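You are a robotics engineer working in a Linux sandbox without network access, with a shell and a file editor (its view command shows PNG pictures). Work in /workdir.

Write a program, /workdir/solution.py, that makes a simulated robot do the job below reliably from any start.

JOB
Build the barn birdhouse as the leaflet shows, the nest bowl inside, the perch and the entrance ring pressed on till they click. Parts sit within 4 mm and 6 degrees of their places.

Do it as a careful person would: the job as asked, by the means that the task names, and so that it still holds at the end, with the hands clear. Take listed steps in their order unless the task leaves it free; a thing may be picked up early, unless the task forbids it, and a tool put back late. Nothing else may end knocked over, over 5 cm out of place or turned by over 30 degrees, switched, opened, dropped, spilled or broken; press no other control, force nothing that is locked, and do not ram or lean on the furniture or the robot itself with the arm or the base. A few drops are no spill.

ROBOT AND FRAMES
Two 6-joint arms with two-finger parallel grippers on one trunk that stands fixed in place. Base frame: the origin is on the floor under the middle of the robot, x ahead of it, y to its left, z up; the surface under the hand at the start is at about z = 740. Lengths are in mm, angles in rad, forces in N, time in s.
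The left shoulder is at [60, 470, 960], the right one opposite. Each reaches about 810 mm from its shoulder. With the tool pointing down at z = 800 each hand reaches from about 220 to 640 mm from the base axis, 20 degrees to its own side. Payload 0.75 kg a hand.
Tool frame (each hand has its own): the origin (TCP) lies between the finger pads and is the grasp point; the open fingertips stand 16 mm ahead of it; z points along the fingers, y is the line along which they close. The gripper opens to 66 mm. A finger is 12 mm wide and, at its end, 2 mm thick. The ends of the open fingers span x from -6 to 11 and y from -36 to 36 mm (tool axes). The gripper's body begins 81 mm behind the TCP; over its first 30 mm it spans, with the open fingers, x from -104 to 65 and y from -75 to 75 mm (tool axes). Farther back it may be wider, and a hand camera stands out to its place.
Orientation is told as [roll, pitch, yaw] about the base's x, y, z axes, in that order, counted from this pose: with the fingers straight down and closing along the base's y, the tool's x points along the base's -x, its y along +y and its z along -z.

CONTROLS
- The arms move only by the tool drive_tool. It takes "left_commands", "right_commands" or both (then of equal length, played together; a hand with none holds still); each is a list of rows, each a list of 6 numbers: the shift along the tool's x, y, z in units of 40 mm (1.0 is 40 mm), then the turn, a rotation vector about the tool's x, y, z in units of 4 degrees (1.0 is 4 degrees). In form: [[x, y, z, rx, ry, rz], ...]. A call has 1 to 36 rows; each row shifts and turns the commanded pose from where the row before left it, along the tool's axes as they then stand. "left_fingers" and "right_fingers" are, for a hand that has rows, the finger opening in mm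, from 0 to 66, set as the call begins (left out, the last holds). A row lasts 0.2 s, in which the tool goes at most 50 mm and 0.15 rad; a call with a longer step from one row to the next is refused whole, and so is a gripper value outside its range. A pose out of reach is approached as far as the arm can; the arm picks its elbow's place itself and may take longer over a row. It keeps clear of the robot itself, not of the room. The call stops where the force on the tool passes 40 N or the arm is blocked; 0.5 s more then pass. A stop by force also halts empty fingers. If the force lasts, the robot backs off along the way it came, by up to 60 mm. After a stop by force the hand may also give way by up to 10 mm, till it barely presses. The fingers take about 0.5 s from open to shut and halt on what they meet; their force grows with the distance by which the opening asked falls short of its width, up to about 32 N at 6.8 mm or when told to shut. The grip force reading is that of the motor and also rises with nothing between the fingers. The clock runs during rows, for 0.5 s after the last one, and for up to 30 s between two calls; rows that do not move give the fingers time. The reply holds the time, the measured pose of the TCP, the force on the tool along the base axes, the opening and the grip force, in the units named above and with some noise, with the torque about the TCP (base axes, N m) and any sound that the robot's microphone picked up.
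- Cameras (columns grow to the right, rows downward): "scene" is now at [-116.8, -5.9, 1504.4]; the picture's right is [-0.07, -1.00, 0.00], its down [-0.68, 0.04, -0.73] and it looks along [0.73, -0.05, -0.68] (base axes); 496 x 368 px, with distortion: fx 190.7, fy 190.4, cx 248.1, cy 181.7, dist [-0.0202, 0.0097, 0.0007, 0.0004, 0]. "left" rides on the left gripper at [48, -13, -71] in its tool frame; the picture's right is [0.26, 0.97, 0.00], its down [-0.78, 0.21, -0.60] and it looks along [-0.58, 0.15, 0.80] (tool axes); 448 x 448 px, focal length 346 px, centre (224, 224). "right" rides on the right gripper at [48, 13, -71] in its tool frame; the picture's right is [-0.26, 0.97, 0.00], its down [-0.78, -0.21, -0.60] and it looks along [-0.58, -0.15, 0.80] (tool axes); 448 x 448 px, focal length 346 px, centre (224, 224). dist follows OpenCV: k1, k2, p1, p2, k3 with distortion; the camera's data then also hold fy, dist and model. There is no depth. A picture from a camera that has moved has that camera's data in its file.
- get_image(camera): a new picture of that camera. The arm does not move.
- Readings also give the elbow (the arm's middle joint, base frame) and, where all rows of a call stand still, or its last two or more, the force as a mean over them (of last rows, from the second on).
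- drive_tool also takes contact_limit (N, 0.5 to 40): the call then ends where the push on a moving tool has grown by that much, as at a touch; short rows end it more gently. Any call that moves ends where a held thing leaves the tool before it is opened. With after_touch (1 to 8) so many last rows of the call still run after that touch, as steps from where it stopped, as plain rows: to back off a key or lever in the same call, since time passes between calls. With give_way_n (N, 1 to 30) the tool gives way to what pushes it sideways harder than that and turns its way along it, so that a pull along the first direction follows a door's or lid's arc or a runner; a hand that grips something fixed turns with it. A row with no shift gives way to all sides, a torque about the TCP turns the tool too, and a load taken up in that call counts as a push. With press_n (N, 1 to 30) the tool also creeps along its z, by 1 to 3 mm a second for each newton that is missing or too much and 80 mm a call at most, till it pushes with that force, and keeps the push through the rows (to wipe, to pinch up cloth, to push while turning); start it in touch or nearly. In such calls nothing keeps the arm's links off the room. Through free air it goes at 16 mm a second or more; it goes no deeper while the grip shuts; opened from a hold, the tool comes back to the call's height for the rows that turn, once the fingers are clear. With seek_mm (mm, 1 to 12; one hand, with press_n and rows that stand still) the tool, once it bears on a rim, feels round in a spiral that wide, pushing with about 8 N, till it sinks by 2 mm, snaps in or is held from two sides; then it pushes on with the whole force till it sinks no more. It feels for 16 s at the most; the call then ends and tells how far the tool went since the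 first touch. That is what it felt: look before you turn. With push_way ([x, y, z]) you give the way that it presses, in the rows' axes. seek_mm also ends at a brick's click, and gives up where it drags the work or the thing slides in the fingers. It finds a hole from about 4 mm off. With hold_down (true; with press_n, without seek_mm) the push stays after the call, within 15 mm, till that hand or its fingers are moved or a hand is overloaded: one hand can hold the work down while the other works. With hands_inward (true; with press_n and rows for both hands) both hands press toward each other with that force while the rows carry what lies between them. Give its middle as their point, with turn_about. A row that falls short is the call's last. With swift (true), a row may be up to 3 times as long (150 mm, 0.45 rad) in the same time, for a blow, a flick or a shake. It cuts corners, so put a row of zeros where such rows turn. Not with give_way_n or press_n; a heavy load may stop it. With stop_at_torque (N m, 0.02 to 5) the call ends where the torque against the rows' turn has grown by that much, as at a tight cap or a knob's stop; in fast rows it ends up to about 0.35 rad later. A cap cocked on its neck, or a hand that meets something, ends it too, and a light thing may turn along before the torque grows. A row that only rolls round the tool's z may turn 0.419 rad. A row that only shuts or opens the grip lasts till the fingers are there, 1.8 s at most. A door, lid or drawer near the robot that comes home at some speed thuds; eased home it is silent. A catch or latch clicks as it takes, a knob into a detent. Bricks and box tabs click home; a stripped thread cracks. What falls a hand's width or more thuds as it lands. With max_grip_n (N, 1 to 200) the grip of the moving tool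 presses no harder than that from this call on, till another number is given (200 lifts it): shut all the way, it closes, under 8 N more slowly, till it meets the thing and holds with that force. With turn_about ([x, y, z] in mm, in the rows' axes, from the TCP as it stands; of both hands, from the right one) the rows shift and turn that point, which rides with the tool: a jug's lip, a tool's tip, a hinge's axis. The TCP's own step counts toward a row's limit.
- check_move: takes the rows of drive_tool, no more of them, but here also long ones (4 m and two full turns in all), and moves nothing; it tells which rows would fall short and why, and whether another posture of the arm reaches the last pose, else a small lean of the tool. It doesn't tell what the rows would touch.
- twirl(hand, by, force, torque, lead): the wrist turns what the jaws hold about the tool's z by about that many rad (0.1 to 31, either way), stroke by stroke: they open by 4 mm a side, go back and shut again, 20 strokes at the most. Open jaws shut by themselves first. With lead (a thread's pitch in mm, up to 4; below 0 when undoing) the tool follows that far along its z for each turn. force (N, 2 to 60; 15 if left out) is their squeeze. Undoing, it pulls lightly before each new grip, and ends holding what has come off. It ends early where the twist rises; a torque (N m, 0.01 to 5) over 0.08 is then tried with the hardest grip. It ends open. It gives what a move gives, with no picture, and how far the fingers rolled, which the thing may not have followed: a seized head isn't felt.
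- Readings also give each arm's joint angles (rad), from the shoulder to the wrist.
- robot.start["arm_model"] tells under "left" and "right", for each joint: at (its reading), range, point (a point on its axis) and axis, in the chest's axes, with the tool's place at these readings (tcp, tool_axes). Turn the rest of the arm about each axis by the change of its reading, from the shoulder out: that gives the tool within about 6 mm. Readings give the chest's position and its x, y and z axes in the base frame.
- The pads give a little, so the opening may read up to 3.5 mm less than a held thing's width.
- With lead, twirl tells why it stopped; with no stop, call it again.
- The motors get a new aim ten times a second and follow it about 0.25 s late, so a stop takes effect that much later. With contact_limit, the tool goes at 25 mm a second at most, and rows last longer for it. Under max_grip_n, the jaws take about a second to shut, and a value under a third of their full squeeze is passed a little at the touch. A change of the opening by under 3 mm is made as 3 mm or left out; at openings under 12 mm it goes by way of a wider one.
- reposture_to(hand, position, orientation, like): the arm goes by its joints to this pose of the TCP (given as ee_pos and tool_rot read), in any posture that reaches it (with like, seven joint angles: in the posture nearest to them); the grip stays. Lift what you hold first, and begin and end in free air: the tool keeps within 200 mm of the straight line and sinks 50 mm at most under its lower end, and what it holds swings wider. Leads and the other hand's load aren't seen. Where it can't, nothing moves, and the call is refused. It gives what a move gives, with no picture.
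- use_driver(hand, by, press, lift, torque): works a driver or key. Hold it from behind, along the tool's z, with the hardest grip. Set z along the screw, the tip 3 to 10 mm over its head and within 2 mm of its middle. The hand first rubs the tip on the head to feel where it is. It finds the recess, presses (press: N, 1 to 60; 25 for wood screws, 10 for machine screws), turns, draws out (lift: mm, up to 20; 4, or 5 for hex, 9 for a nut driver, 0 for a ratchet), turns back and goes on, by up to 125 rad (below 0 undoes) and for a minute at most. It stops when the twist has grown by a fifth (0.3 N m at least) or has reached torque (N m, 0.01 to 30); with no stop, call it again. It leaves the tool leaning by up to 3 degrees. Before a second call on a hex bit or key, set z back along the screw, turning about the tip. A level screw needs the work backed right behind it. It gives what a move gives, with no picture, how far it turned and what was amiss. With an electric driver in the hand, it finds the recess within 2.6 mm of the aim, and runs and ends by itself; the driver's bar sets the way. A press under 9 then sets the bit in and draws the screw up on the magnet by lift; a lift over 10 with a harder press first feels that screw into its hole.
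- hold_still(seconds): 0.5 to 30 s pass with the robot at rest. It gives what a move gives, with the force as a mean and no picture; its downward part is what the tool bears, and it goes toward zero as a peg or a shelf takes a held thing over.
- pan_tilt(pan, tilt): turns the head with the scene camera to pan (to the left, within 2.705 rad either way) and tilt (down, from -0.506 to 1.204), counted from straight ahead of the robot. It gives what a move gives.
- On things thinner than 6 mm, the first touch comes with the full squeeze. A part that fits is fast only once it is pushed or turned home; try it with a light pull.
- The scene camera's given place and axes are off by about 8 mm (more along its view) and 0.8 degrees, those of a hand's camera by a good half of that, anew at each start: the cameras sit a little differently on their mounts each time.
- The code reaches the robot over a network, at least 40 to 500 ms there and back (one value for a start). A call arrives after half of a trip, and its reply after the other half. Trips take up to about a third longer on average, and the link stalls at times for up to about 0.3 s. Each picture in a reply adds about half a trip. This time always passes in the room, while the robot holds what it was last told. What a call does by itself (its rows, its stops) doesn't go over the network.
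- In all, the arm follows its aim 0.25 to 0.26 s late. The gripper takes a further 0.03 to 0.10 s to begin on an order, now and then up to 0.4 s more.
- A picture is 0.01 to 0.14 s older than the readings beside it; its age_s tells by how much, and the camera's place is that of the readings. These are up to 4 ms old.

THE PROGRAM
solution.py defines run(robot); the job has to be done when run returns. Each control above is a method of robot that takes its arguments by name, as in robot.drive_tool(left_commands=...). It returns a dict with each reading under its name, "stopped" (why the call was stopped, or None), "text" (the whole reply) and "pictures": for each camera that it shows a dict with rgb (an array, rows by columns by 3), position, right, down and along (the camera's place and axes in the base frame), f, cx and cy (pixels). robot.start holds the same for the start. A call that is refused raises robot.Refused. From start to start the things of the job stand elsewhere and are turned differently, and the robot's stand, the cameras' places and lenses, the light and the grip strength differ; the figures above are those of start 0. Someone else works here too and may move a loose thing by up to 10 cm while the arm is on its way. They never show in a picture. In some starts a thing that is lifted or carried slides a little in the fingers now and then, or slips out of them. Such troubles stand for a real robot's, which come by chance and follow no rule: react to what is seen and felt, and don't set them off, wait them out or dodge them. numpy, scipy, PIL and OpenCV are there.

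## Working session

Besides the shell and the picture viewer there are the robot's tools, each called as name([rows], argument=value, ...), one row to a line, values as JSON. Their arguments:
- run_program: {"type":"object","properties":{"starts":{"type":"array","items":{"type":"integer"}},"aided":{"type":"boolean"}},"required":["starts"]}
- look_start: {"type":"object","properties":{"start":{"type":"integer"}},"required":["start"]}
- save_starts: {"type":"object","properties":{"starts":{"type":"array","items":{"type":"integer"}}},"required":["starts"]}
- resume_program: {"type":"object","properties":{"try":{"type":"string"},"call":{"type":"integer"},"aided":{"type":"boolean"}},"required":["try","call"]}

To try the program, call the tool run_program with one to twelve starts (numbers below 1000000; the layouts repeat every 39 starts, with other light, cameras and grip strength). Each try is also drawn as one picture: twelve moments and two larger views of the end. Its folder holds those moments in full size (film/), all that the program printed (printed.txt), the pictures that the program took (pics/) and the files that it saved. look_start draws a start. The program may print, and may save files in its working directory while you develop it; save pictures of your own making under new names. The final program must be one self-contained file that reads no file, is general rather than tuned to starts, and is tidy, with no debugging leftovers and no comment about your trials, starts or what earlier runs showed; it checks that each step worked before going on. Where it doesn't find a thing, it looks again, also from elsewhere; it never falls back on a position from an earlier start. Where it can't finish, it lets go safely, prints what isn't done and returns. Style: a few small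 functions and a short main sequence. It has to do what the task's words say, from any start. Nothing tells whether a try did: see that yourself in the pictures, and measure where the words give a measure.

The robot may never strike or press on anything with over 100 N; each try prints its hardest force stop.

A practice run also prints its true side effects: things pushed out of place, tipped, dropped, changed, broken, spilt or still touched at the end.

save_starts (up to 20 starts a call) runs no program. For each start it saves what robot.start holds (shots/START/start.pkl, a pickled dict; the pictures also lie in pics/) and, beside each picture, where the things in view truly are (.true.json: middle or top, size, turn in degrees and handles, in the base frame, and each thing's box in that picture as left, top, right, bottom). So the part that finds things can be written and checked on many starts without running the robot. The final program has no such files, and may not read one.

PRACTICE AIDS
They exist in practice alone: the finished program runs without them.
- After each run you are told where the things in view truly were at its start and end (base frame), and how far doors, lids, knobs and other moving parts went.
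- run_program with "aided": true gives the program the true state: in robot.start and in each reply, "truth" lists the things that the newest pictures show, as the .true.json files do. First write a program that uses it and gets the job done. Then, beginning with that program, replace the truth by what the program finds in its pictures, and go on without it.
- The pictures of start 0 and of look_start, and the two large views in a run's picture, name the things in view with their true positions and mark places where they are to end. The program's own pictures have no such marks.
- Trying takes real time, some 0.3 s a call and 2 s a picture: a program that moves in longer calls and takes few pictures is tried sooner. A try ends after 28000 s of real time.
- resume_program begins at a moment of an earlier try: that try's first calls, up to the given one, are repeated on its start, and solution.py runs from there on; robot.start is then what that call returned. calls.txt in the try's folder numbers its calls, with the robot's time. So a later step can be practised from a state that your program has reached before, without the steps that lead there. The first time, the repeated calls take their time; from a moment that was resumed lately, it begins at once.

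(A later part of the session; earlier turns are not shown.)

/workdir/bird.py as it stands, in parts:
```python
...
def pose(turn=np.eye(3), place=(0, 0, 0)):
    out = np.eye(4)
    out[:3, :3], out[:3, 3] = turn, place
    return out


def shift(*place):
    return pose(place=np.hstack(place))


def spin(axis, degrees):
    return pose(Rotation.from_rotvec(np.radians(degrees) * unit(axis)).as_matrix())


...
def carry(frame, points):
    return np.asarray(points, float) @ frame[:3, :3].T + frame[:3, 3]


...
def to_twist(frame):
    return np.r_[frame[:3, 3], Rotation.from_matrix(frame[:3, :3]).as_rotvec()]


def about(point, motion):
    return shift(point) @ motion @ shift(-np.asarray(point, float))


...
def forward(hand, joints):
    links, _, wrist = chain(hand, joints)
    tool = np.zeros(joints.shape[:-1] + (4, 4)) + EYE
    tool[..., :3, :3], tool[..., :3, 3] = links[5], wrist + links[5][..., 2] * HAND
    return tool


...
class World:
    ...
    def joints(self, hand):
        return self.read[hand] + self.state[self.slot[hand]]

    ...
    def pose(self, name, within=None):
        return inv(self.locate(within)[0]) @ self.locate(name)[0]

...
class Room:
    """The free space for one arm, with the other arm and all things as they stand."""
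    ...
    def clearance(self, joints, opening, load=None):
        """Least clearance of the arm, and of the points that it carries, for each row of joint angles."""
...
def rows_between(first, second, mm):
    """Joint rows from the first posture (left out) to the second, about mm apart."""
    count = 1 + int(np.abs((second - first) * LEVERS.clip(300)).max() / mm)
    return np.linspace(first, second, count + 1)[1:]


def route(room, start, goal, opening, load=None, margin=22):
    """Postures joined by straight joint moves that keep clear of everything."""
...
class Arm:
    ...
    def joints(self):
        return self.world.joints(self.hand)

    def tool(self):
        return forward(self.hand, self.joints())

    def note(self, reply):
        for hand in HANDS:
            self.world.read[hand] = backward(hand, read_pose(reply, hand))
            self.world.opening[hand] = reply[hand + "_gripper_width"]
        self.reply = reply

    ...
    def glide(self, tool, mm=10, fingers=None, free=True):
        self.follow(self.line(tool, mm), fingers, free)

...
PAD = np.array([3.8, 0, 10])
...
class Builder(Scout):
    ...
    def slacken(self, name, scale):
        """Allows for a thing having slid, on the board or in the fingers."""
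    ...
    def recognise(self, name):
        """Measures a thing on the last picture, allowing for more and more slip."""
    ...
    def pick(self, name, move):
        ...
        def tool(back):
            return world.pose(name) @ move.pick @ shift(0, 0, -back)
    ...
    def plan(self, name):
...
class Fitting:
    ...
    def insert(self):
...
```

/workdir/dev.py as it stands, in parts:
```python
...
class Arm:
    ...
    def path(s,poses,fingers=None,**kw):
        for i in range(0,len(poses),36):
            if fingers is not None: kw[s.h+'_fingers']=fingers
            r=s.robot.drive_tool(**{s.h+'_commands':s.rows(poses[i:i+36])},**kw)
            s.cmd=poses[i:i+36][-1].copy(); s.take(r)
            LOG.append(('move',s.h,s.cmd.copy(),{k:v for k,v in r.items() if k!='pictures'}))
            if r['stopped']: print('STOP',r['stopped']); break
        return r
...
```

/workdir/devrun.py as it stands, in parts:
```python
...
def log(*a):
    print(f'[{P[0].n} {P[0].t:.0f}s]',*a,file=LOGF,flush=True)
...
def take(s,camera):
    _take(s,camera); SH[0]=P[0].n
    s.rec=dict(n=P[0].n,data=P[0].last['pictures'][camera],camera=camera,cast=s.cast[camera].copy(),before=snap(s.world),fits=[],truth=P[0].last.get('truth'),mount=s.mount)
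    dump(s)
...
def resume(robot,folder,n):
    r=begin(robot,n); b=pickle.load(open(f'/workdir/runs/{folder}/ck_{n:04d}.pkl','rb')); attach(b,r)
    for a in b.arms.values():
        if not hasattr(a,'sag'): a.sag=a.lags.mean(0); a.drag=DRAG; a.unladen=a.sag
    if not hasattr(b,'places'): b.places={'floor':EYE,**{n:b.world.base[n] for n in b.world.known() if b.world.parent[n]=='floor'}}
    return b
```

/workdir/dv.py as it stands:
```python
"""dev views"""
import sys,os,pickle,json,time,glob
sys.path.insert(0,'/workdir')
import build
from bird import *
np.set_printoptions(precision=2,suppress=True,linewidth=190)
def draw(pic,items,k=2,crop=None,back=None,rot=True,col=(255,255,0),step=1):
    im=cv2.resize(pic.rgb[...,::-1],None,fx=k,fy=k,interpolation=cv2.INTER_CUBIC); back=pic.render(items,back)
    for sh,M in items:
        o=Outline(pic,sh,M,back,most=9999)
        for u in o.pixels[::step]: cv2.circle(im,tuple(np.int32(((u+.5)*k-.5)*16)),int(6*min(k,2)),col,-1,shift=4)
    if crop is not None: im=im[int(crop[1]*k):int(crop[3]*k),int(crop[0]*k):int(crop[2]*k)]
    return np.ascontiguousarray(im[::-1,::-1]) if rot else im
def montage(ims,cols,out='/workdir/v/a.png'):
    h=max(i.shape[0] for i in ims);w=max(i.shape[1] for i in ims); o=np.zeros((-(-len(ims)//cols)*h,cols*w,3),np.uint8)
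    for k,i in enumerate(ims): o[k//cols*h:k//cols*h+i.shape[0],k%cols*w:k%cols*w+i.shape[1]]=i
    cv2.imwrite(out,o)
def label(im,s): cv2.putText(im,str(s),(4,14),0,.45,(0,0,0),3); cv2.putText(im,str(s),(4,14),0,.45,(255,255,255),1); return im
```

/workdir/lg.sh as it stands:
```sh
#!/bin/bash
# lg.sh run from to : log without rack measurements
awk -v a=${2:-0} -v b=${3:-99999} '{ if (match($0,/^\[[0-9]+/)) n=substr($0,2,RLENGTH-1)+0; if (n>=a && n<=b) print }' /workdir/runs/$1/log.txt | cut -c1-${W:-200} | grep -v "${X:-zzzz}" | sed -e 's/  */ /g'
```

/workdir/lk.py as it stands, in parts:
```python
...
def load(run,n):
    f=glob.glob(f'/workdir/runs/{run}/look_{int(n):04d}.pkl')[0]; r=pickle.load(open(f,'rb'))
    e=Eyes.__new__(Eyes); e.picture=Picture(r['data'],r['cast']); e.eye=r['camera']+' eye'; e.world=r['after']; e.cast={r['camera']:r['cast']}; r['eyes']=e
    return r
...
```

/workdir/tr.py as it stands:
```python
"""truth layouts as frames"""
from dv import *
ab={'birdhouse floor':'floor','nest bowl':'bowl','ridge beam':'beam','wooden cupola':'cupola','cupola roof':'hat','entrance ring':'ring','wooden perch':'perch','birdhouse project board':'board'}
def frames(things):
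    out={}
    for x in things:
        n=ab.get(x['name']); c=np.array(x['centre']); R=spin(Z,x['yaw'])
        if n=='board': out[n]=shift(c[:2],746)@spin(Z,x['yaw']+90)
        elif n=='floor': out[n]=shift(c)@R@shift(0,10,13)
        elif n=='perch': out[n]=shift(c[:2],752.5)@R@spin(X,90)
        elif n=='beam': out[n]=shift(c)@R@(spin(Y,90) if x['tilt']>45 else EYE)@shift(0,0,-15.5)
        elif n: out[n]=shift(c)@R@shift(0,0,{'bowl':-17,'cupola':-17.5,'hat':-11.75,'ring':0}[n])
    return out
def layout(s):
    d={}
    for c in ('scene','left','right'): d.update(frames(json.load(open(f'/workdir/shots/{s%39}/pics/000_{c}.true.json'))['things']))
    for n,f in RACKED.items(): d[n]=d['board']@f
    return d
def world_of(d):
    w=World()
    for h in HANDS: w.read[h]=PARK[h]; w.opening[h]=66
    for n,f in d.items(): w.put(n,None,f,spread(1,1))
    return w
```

```bash
cd /workdir && X=': ok\|settle \|NO q' ./lg.sh 017_start2 | sed -e 's/ sd .*//' | cut -c1-130; ls runs/017_start2 | grep look | tr '\n' ' ' | sed 's/look_0//g;s/.pkl//g'
```

```text
[380 669s] !! drive_tool None snap time: 668.7 | left_ee_pos: [388.5, -34.8, 888.8] | left_tool_rot: [-0.021, 0.476, -3.1] | left_
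[380 669s] clinch left [ 0.5 -0. -0.87] 7.2 snap 33.2
[384 672s] sight right [ 0.27 0.25 -5.39 -0. 0.04 -2.13]
[387 677s] final [ 2.51 -1.33 -3.13 0.8 -0.96 -0.36]
[387 677s] == checkpoint clinched ring
[387 677s] plan beam left 10.277735455708743 z [-0. -0.5 -0.87] rock 0.0
[398 707s] gripped beam 12.8 [-0.46 0.09 1.01 0.04 0.08 0.14]
[400 709s] in hand beam 12.8 [ 0.82 -0.11 0.41 0.12 0.97 -0.06]
[403 716s] sight right [-2.01 1.04 23.43 1.04 -1.63 1.03]
[404 716s] sight left [-2.36 1.46 23.61 0.77 -1.43 0.79]
[406 722s] at [ 0.37 0.5 6.8 0.12 -0.07 -0.12]
[407 722s] sight right [ 0.48 0.82 6.9 0.33 -0.46 0.2 ]
[408 722s] sight left [-0.26 1.02 7.07 0.27 -0.05 -0.1 ]
[409 725s] at [ 0.47 -0.08 4.32 0.16 -0.36 0.1 ]
[409 725s] == checkpoint at beam
[412 728s] settled [-0.15 -0.03 2.04 0.08 -0.21 -0.28]
[413 730s] push [ 0.68 -0.08 -1.87 -0.09 -0.02 -0.02]
[414 732s] push [ 0.81 -2.34 -5.99 -0.7 -0.13 -0.01]
[415 732s] sight right [ 0.59 0.07 -5.71 5.79 -0.08 -0.44]
[416 732s] sight left [ 0.32 0.37 -5.49 6.13 -0.02 -0.18]
[420 738s] final [ 0.39 -0.49 -11.97 -0.01 -0.87 0.29]
[420 738s] == checkpoint done beam
[420 738s] plan first panel right 7.0989130533577915 z [-0.87 0. -0.5 ] rock 0.0
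[429 756s] gripped first panel 6.9 [-0.57 -0.45 0.9 -0.08 -0. 0.35]
[431 759s] in hand first panel 6.9 [ 0.5 0.67 -0.05 -0.18 0.33 -0.27]
[434 767s] sight left [-0.17 -0.25 24.31 -0.69 -0.27 -0.8 ]
[435 767s] sight right [ 0.43 -0.31 24.11 -0.72 -0.16 -0.8 ]
[437 772s] at [-0.9 -0.12 6.29 -0.44 0.12 0.26]
[438 772s] sight left [-0.15 -1.18 6.38 -0.34 0.19 -0.17]
[439 772s] sight right [-0.47 -0.52 6.28 -0.23 0.29 0.17]
[440 774s] at [-0.59 -0.13 2.47 -0.14 0.07 0.16]
[440 774s] == checkpoint at first panel
[441 776s] settled [ 0.2 -0.02 0.61 -0.15 0.09 0.12]
[442 777s] push [-0.6 0.77 -3.33 -0.25 0.03 0.15]
[443 780s] push [ -0.93 1.47 -11.95 -0.01 0.38 0.27]
[444 780s] sight left [ 0.89 0.78 -5.38 4.67 -0.46 -0.08]
[445 780s] sight right [ 0.29 0.83 -5.73 4.88 -0.39 0.16]
[449 785s] final [-0. 0.01 -6.29 4.69 0.04 -0.03]
[449 785s] == checkpoint done first panel
[449 785s] plan second panel right 5.372913518103645 z [-0.87 0. -0.5 ] rock 9.0
[456 800s] gripped second panel 7.9 [ 0.45 -0.24 0.94 0.22 0.15 -0.17]
[458 802s] in hand second panel 7.6 [-0.83 0.83 0.45 5.63 -3.42 -1.88]
[459 808s] !! drive_tool None thud time: 808.2 | left_ee_pos: [247.2, 417.3, 1065.4] | left_tool_rot: [-0.054, -0.176, -0.234] | l
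[461 812s] sight left [ 1.13 -3.47 24.56 -0.44 -0.99 -0.52]
[462 812s] sight right [ -0.58 -0.88 18.43 -1.59 -12.16 -7.1 ]
[464 818s] at [-0.47 -0.19 6.61 -0.17 -0.16 0.12]
[465 818s] sight left [-0.47 -0.19 6.61 -0.17 -0.16 0.12]
[466 818s] sight right [-0.99 -0.46 7.01 -0.13 -0.08 0.3 ]
[466 818s] Traceback (most recent call last):
 File "solution.py", line 9, in run
 move=b.plan(name); b.pick(name,move); b.f=f=Fitting(b,name,move); f.approach(); checkpoint(b,'at '+name)
 ~~~~~~~~~~^^
 File "/workdir/bird.py", line 1558, in approach
 self.sight()
 ~~~~~~~~~~^^
 File "/workdir/bird.py", line 1548, in sight
 raise Trouble(f"the {self.name} is not in the fingers")
bird.Trouble: the second panel is not in the fingers

[466 818s] == checkpoint 
376 381 384 387 391 393 400 403 404 407 408 415 416 419 420 423 425 431 434 435 438 439 444 445 448 449 452 454 458 461 462 465 466 
```

```bash
cd /workdir && python lk.py 017_start2 381 384 387 415 416 444 448 454 458 c=3; grep "^45[7-9] \|^38[0-3] " runs/017_start2/moves.txt; ./lg.sh 017_start2 452 458 | cut -c1-100
```

```text
380 668.7 drive_tool left 4 [388.5 -34.8 888.8] F [-2.  4. 11.] w 7.2 q [-1.137, 1.067, 0.642, 0.466, 1.29, 1.859]
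382 670.3 drive_tool left 4 [394.7 -27.4 888.6] F [-13.  19.  16.] w 39.4 q [-1.125, 1.066, 0.645, 0.472, 1.303, 1.853]
383 672.1 drive_tool left 6 [381.2 -26.  889.6] F [ 1. -1. -2.] w 42.1 q [-1.143, 1.06, 0.648, 0.46, 1.345, 1.853]
457 802.2 drive_tool right 8 [ 631.3 -361.5  823.9] F [ 15.   0. -10.] w 7.6 q [-0.116, 1.17, 0.961, 1.183, 1.229, 1.096]
459 808.2 drive_tool right 25 [386.8 -73.7 937.6] F [2. 1. 2.] w 6.9 q [0.508, 0.746, 1.5, 1.445, 1.236, 2.116]
[452 795s] r second panel: ok q0.50 n134 s1.4 d0.5/0.3
[454 797s] r second panel: ok q0.62 n112 s1.3 d0.5/0.4
[455 798s] settle [-0.22 -0.71 0.06] 0.17
[456 800s] gripped second panel 7.9 [ 0.45 -0.24 0.94 0.22 0.15 -0.17]
[458 802s] r second panel: ok q0.50 n160 s2.1 d8.3/6.9
[458 802s] in hand second panel 7.6 [-0.83 0.83 0.45 5.63 -3.42 -1.88]
```

View /workdir/v/a.png

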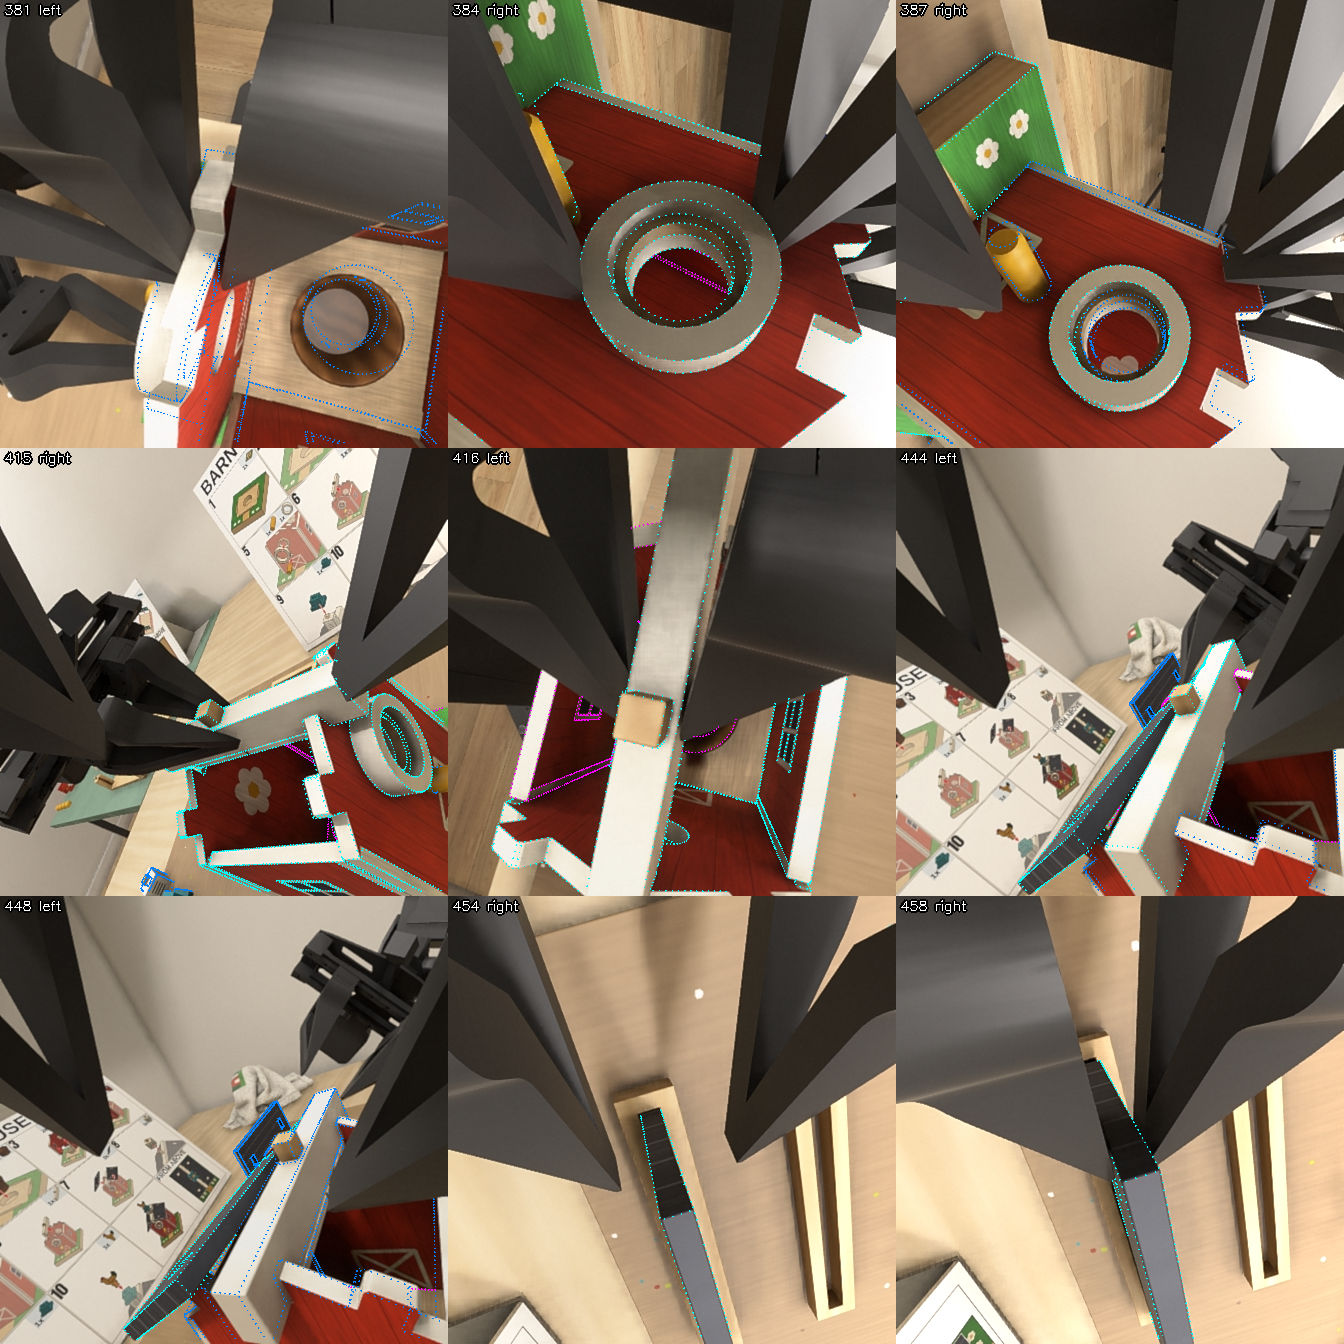

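```bash
cd /workdir; cat > t6.py <<'EOF'
from lk import *
np.set_printoptions(precision=1,suppress=True,linewidth=150)
r=load('017_start2',458); w=r['after']; h='right'; n='second panel'
goal=load('017_start2',461)['before'].joints(h); load_=carry(w.pose(n,h),HULLS[n]); room=Room(w,h,[n])
way=route(room,w.joints(h),goal,7,load_); print(way.round(2))
rows=np.vstack([rows_between(a,b,28*min(a[2],b[2],1)) for a,b in zip(way,way[1:])])
F=inv(w.pose('floor'))
for q in rows[8:]: print((F@forward(h,q))[:3,3],carry(F@forward(h,q)@w.pose(n,h),(0,0,0)),room.clearance(q,7),room.clearance(q,7,load_))
EOF
python t6.py; ls runs/017_start2/film; python lk.py 017_start2 461 462 c=2
```

```text
[[-0.1  1.2  0.9  1.1  1.3  1. ]
 [ 0.4  0.6  1.2  1.3  1.3  1.2]
 [ 0.5  0.8  1.5  1.4  1.3  2. ]]
[  65.6 -141.5  243.1] [ 43.5 -63.9 234.5] [117.3] [49.]
[  41.4 -122.7  263.1] [ 15.9 -46.  256.1] [119.2] [65.4]
[  15.7 -105.8  282.7] [-13.2 -30.2 277.2] [130.8] [85.6]
[  11.2 -102.3  270.1] [-16.2 -26.1 265.7] [118.7] [73.]
[  6.4 -99.1 257.6] [-19.5 -22.2 253.9] [104.8] [59.7]
[  1.2 -96.  245.2] [-23.  -18.6 241.9] [91.] [47.7]
[ -4.4 -93.2 232.8] [-26.8 -15.3 229.5] [77.6] [38.1]
[-10.2 -90.7 220.5] [-30.9 -12.3 216.9] [64.4] [34.5]
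[-16.5 -88.4 208.3] [-35.4  -9.6 204. ] [51.5] [32.1]
[-23.  -86.4 196.2] [-40.2  -7.3 190.9] [40.2] [26.7]
[-29.8 -84.7 184.2] [-45.5  -5.3 177.6] [32.7] [27.1]
[-37.  -83.3 172.3] [-51.2  -3.8 164.1] [26.1] [24.9]
[-44.4 -82.1 160.6] [-57.4  -2.6 150.5] [19.7] [19.7]
00_611s.png
01_644s.png
02_644s.png
03_686s.png
04_686s.png
05_723s.png
06_723s.png
07_764s.png
08_764s.png
09_808s.png
10_808s.png
11_820s.png
```

View /workdir/v/a.png

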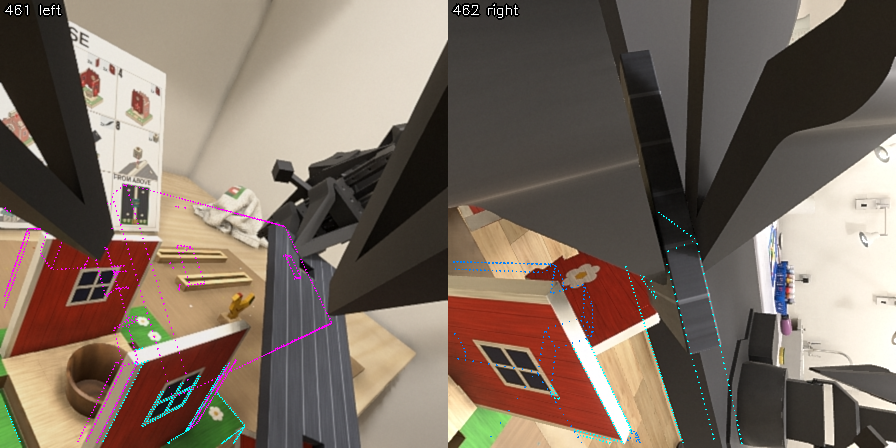

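```bash
cd /workdir && python - <<'EOF'
from tr import *
print(sorted((int(round(layout(s)['board'][0,3])),s) for s in range(39)))
EOF
cat > solution.py <<'EOF'
import sys; sys.path.insert(0,'/workdir')
from devrun import *
def run(robot):
    b=resume(robot,'017_start2',449); n='second panel'; w=b.world
    try:
        move=b.plan(n); a=b.arms['right']
        def look(tag):
            b.eyes.take('right'); b.slacken(n,1.5); b.recognise(n); log(tag,w.opening['right'],to_twist(shift(-PAD)@w.pose(n,'right')@move.grasp@shift(PAD))*[1,1,1,57,57,57])
        b.pick(n,move)
        for k in range(2): a.note(b.robot.hold_still(seconds=2)); look('held')
        for k in range(3): a.glide(shift(-15,0,20)@a.tool(),20); look('up')
        a.glide(shift(-60,0,0)@a.tool(),28); look('in')
        a.glide(about(a.tool()[:3,3],spin(Y,-30))@a.tool(),28); look('roll')
        a.glide(about(a.tool()[:3,3],spin(Y,-30))@a.tool(),28); look('roll')
    except Exception: log(traceback.format_exc())
EOF
```

```text
[(442, 6), (448, 18), (448, 28), (450, 0), (450, 13), (450, 16), (450, 17), (450, 19), (450, 24), (450, 26), (450, 30), (450, 33), (450, 34), (450, 37), (453, 1), (497, 12), (499, 5), (500, 2), (500, 3), (500, 7), (500, 9), (500, 10), (500, 11), (500, 14), (500, 15), (500, 20), (500, 21), (500, 22), (500, 23), (500, 25), (500, 27), (500, 29), (500, 31), (500, 35), (500, 36), (500, 38), (502, 8), (545, 32), (550, 4)]
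```

resume_program(try="017_start2", call=449)

```text
start 2: the program ran to its end; ended at 817 s after 26 calls; force stops 0; side effects: bird roof0 is still touched; picture: runs/018_start2/film.png
truly, at the start (base frame, mm): birdhouse floor middle [470.0, -20.0, 759.0], turned -90.0 degrees; nest bowl middle [415.0, -152.0, 763.0], turned -37.0 degrees; front gable middle [625.0, 160.0, 820.0], turned -90.0 degrees; flower gable middle [630.0, 305.0, 820.0], turned -90.0 degrees; window wall middle [530.0, 302.0, 804.0], turned -90.0 degrees; roof panel middle [630.0, -275.0, 783.0], turned -158.0 degrees; window wall middle [530.0, 158.0, 804.0], turned -90.0 degrees; roof panel middle [560.0, -275.0, 783.0], turned -158.0 degrees; ridge beam middle [471.0, 175.0, 765.0], turned 25.0 degrees; wooden cupola middle [359.0, 364.0, 763.0], turned -17.0 degrees; cupola roof middle [340.0, 301.0, 758.0], turned -179.0 degrees; rooster vane middle [475.0, -221.0, 772.0], turned -90.0 degrees; entrance ring middle [500.0, -302.0, 752.0], turned -158.0 degrees; wooden perch middle [371.0, -326.0, 752.0], turned 73.0 degrees; birdhouse project board middle [500.0, -20.0, 749.0], turned -90.0 degrees
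truly, at the end (base frame, mm): birdhouse floor middle [401.0, -1.0, 759.0], turned 0.0 degrees; nest bowl middle [402.0, 10.0, 775.0], turned 106.0 degrees; front gable middle [402.0, -50.0, 833.0], turned 0.0 degrees; flower gable middle [401.0, 63.0, 833.0], turned 1.0 degrees; window wall middle [455.0, 10.0, 817.0], turned -90.0 degrees; roof panel middle [550.0, -278.0, 863.0], turned -18.0 degrees; window wall middle [347.0, 9.0, 817.0], turned -90.0 degrees; roof panel middle [448.0, 8.0, 895.0], turned 0.0 degrees; ridge beam middle [401.0, 8.0, 910.0], turned 1.0 degrees; wooden cupola middle [358.0, 363.0, 763.0], turned -19.0 degrees; cupola roof middle [337.0, 301.0, 758.0], turned 179.0 degrees; rooster vane middle [449.0, -227.0, 772.0], turned -92.0 degrees; entrance ring middle [402.0, -56.0, 860.0], turned -1.0 degrees; wooden perch middle [402.0, -67.0, 818.0], turned 0.0 degrees; birdhouse project board middle [483.0, -27.0, 749.0], turned -92.0 degrees; painted t-shirt middle [785.0, -558.0, 772.0], its own corners (two of the hem, then the upper outer ends) [[780.0, -479.0, 741.0], [789.0, -551.0, 741.0], [686.0, -607.0, 741.0], [861.0, -503.0, 741.0]], the middle of its top edge [762.0, -642.0, 745.0], 20% lying open
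```

```bash
cd /workdir && X=': ok\|settle ' ./lg.sh 018_start2 | sed -e 's/ sd .*//' | cut -c1-130
```

```text
[449 0s] plan second panel right 5.372913518103645 z [-0.87 0. -0.5 ] rock 9.0
[457 800s] gripped second panel 7.9 [-0.46 -0.85 0.12 0.37 -0.12 -0.06]
[459 802s] in hand second panel 7.6 [-0.14 0.7 1.21 5.02 -2.45 -2.47]
[461 805s] held 7.6 [-0.12 0.67 1.43 5.09 -2.72 -2.11]
[463 808s] held 7.6 [-0.26 0.7 1.34 5.18 -3.5 -1.98]
[465 809s] up 7.6 [-1.13 0.68 2.05 1.01 -6.87 -4.86]
[467 811s] up 6.9 [ -2.35 0.32 3.69 -0.32 -13.6 -1.93]
[469 812s] up 6.9 [ -2.45 0.12 4.52 -0.62 -14.91 -0.36]
[471 814s] in 6.9 [ -2.49 0.01 4.8 -0.57 -14.81 -0.23]
[473 816s] roll 6.8 [ -2.28 0.09 4.49 -0.44 -14.69 -0.09]
[475 817s] roll 6.8 [ -2.95 -0.15 6.7 -0.5 -14.42 -0.51]
```

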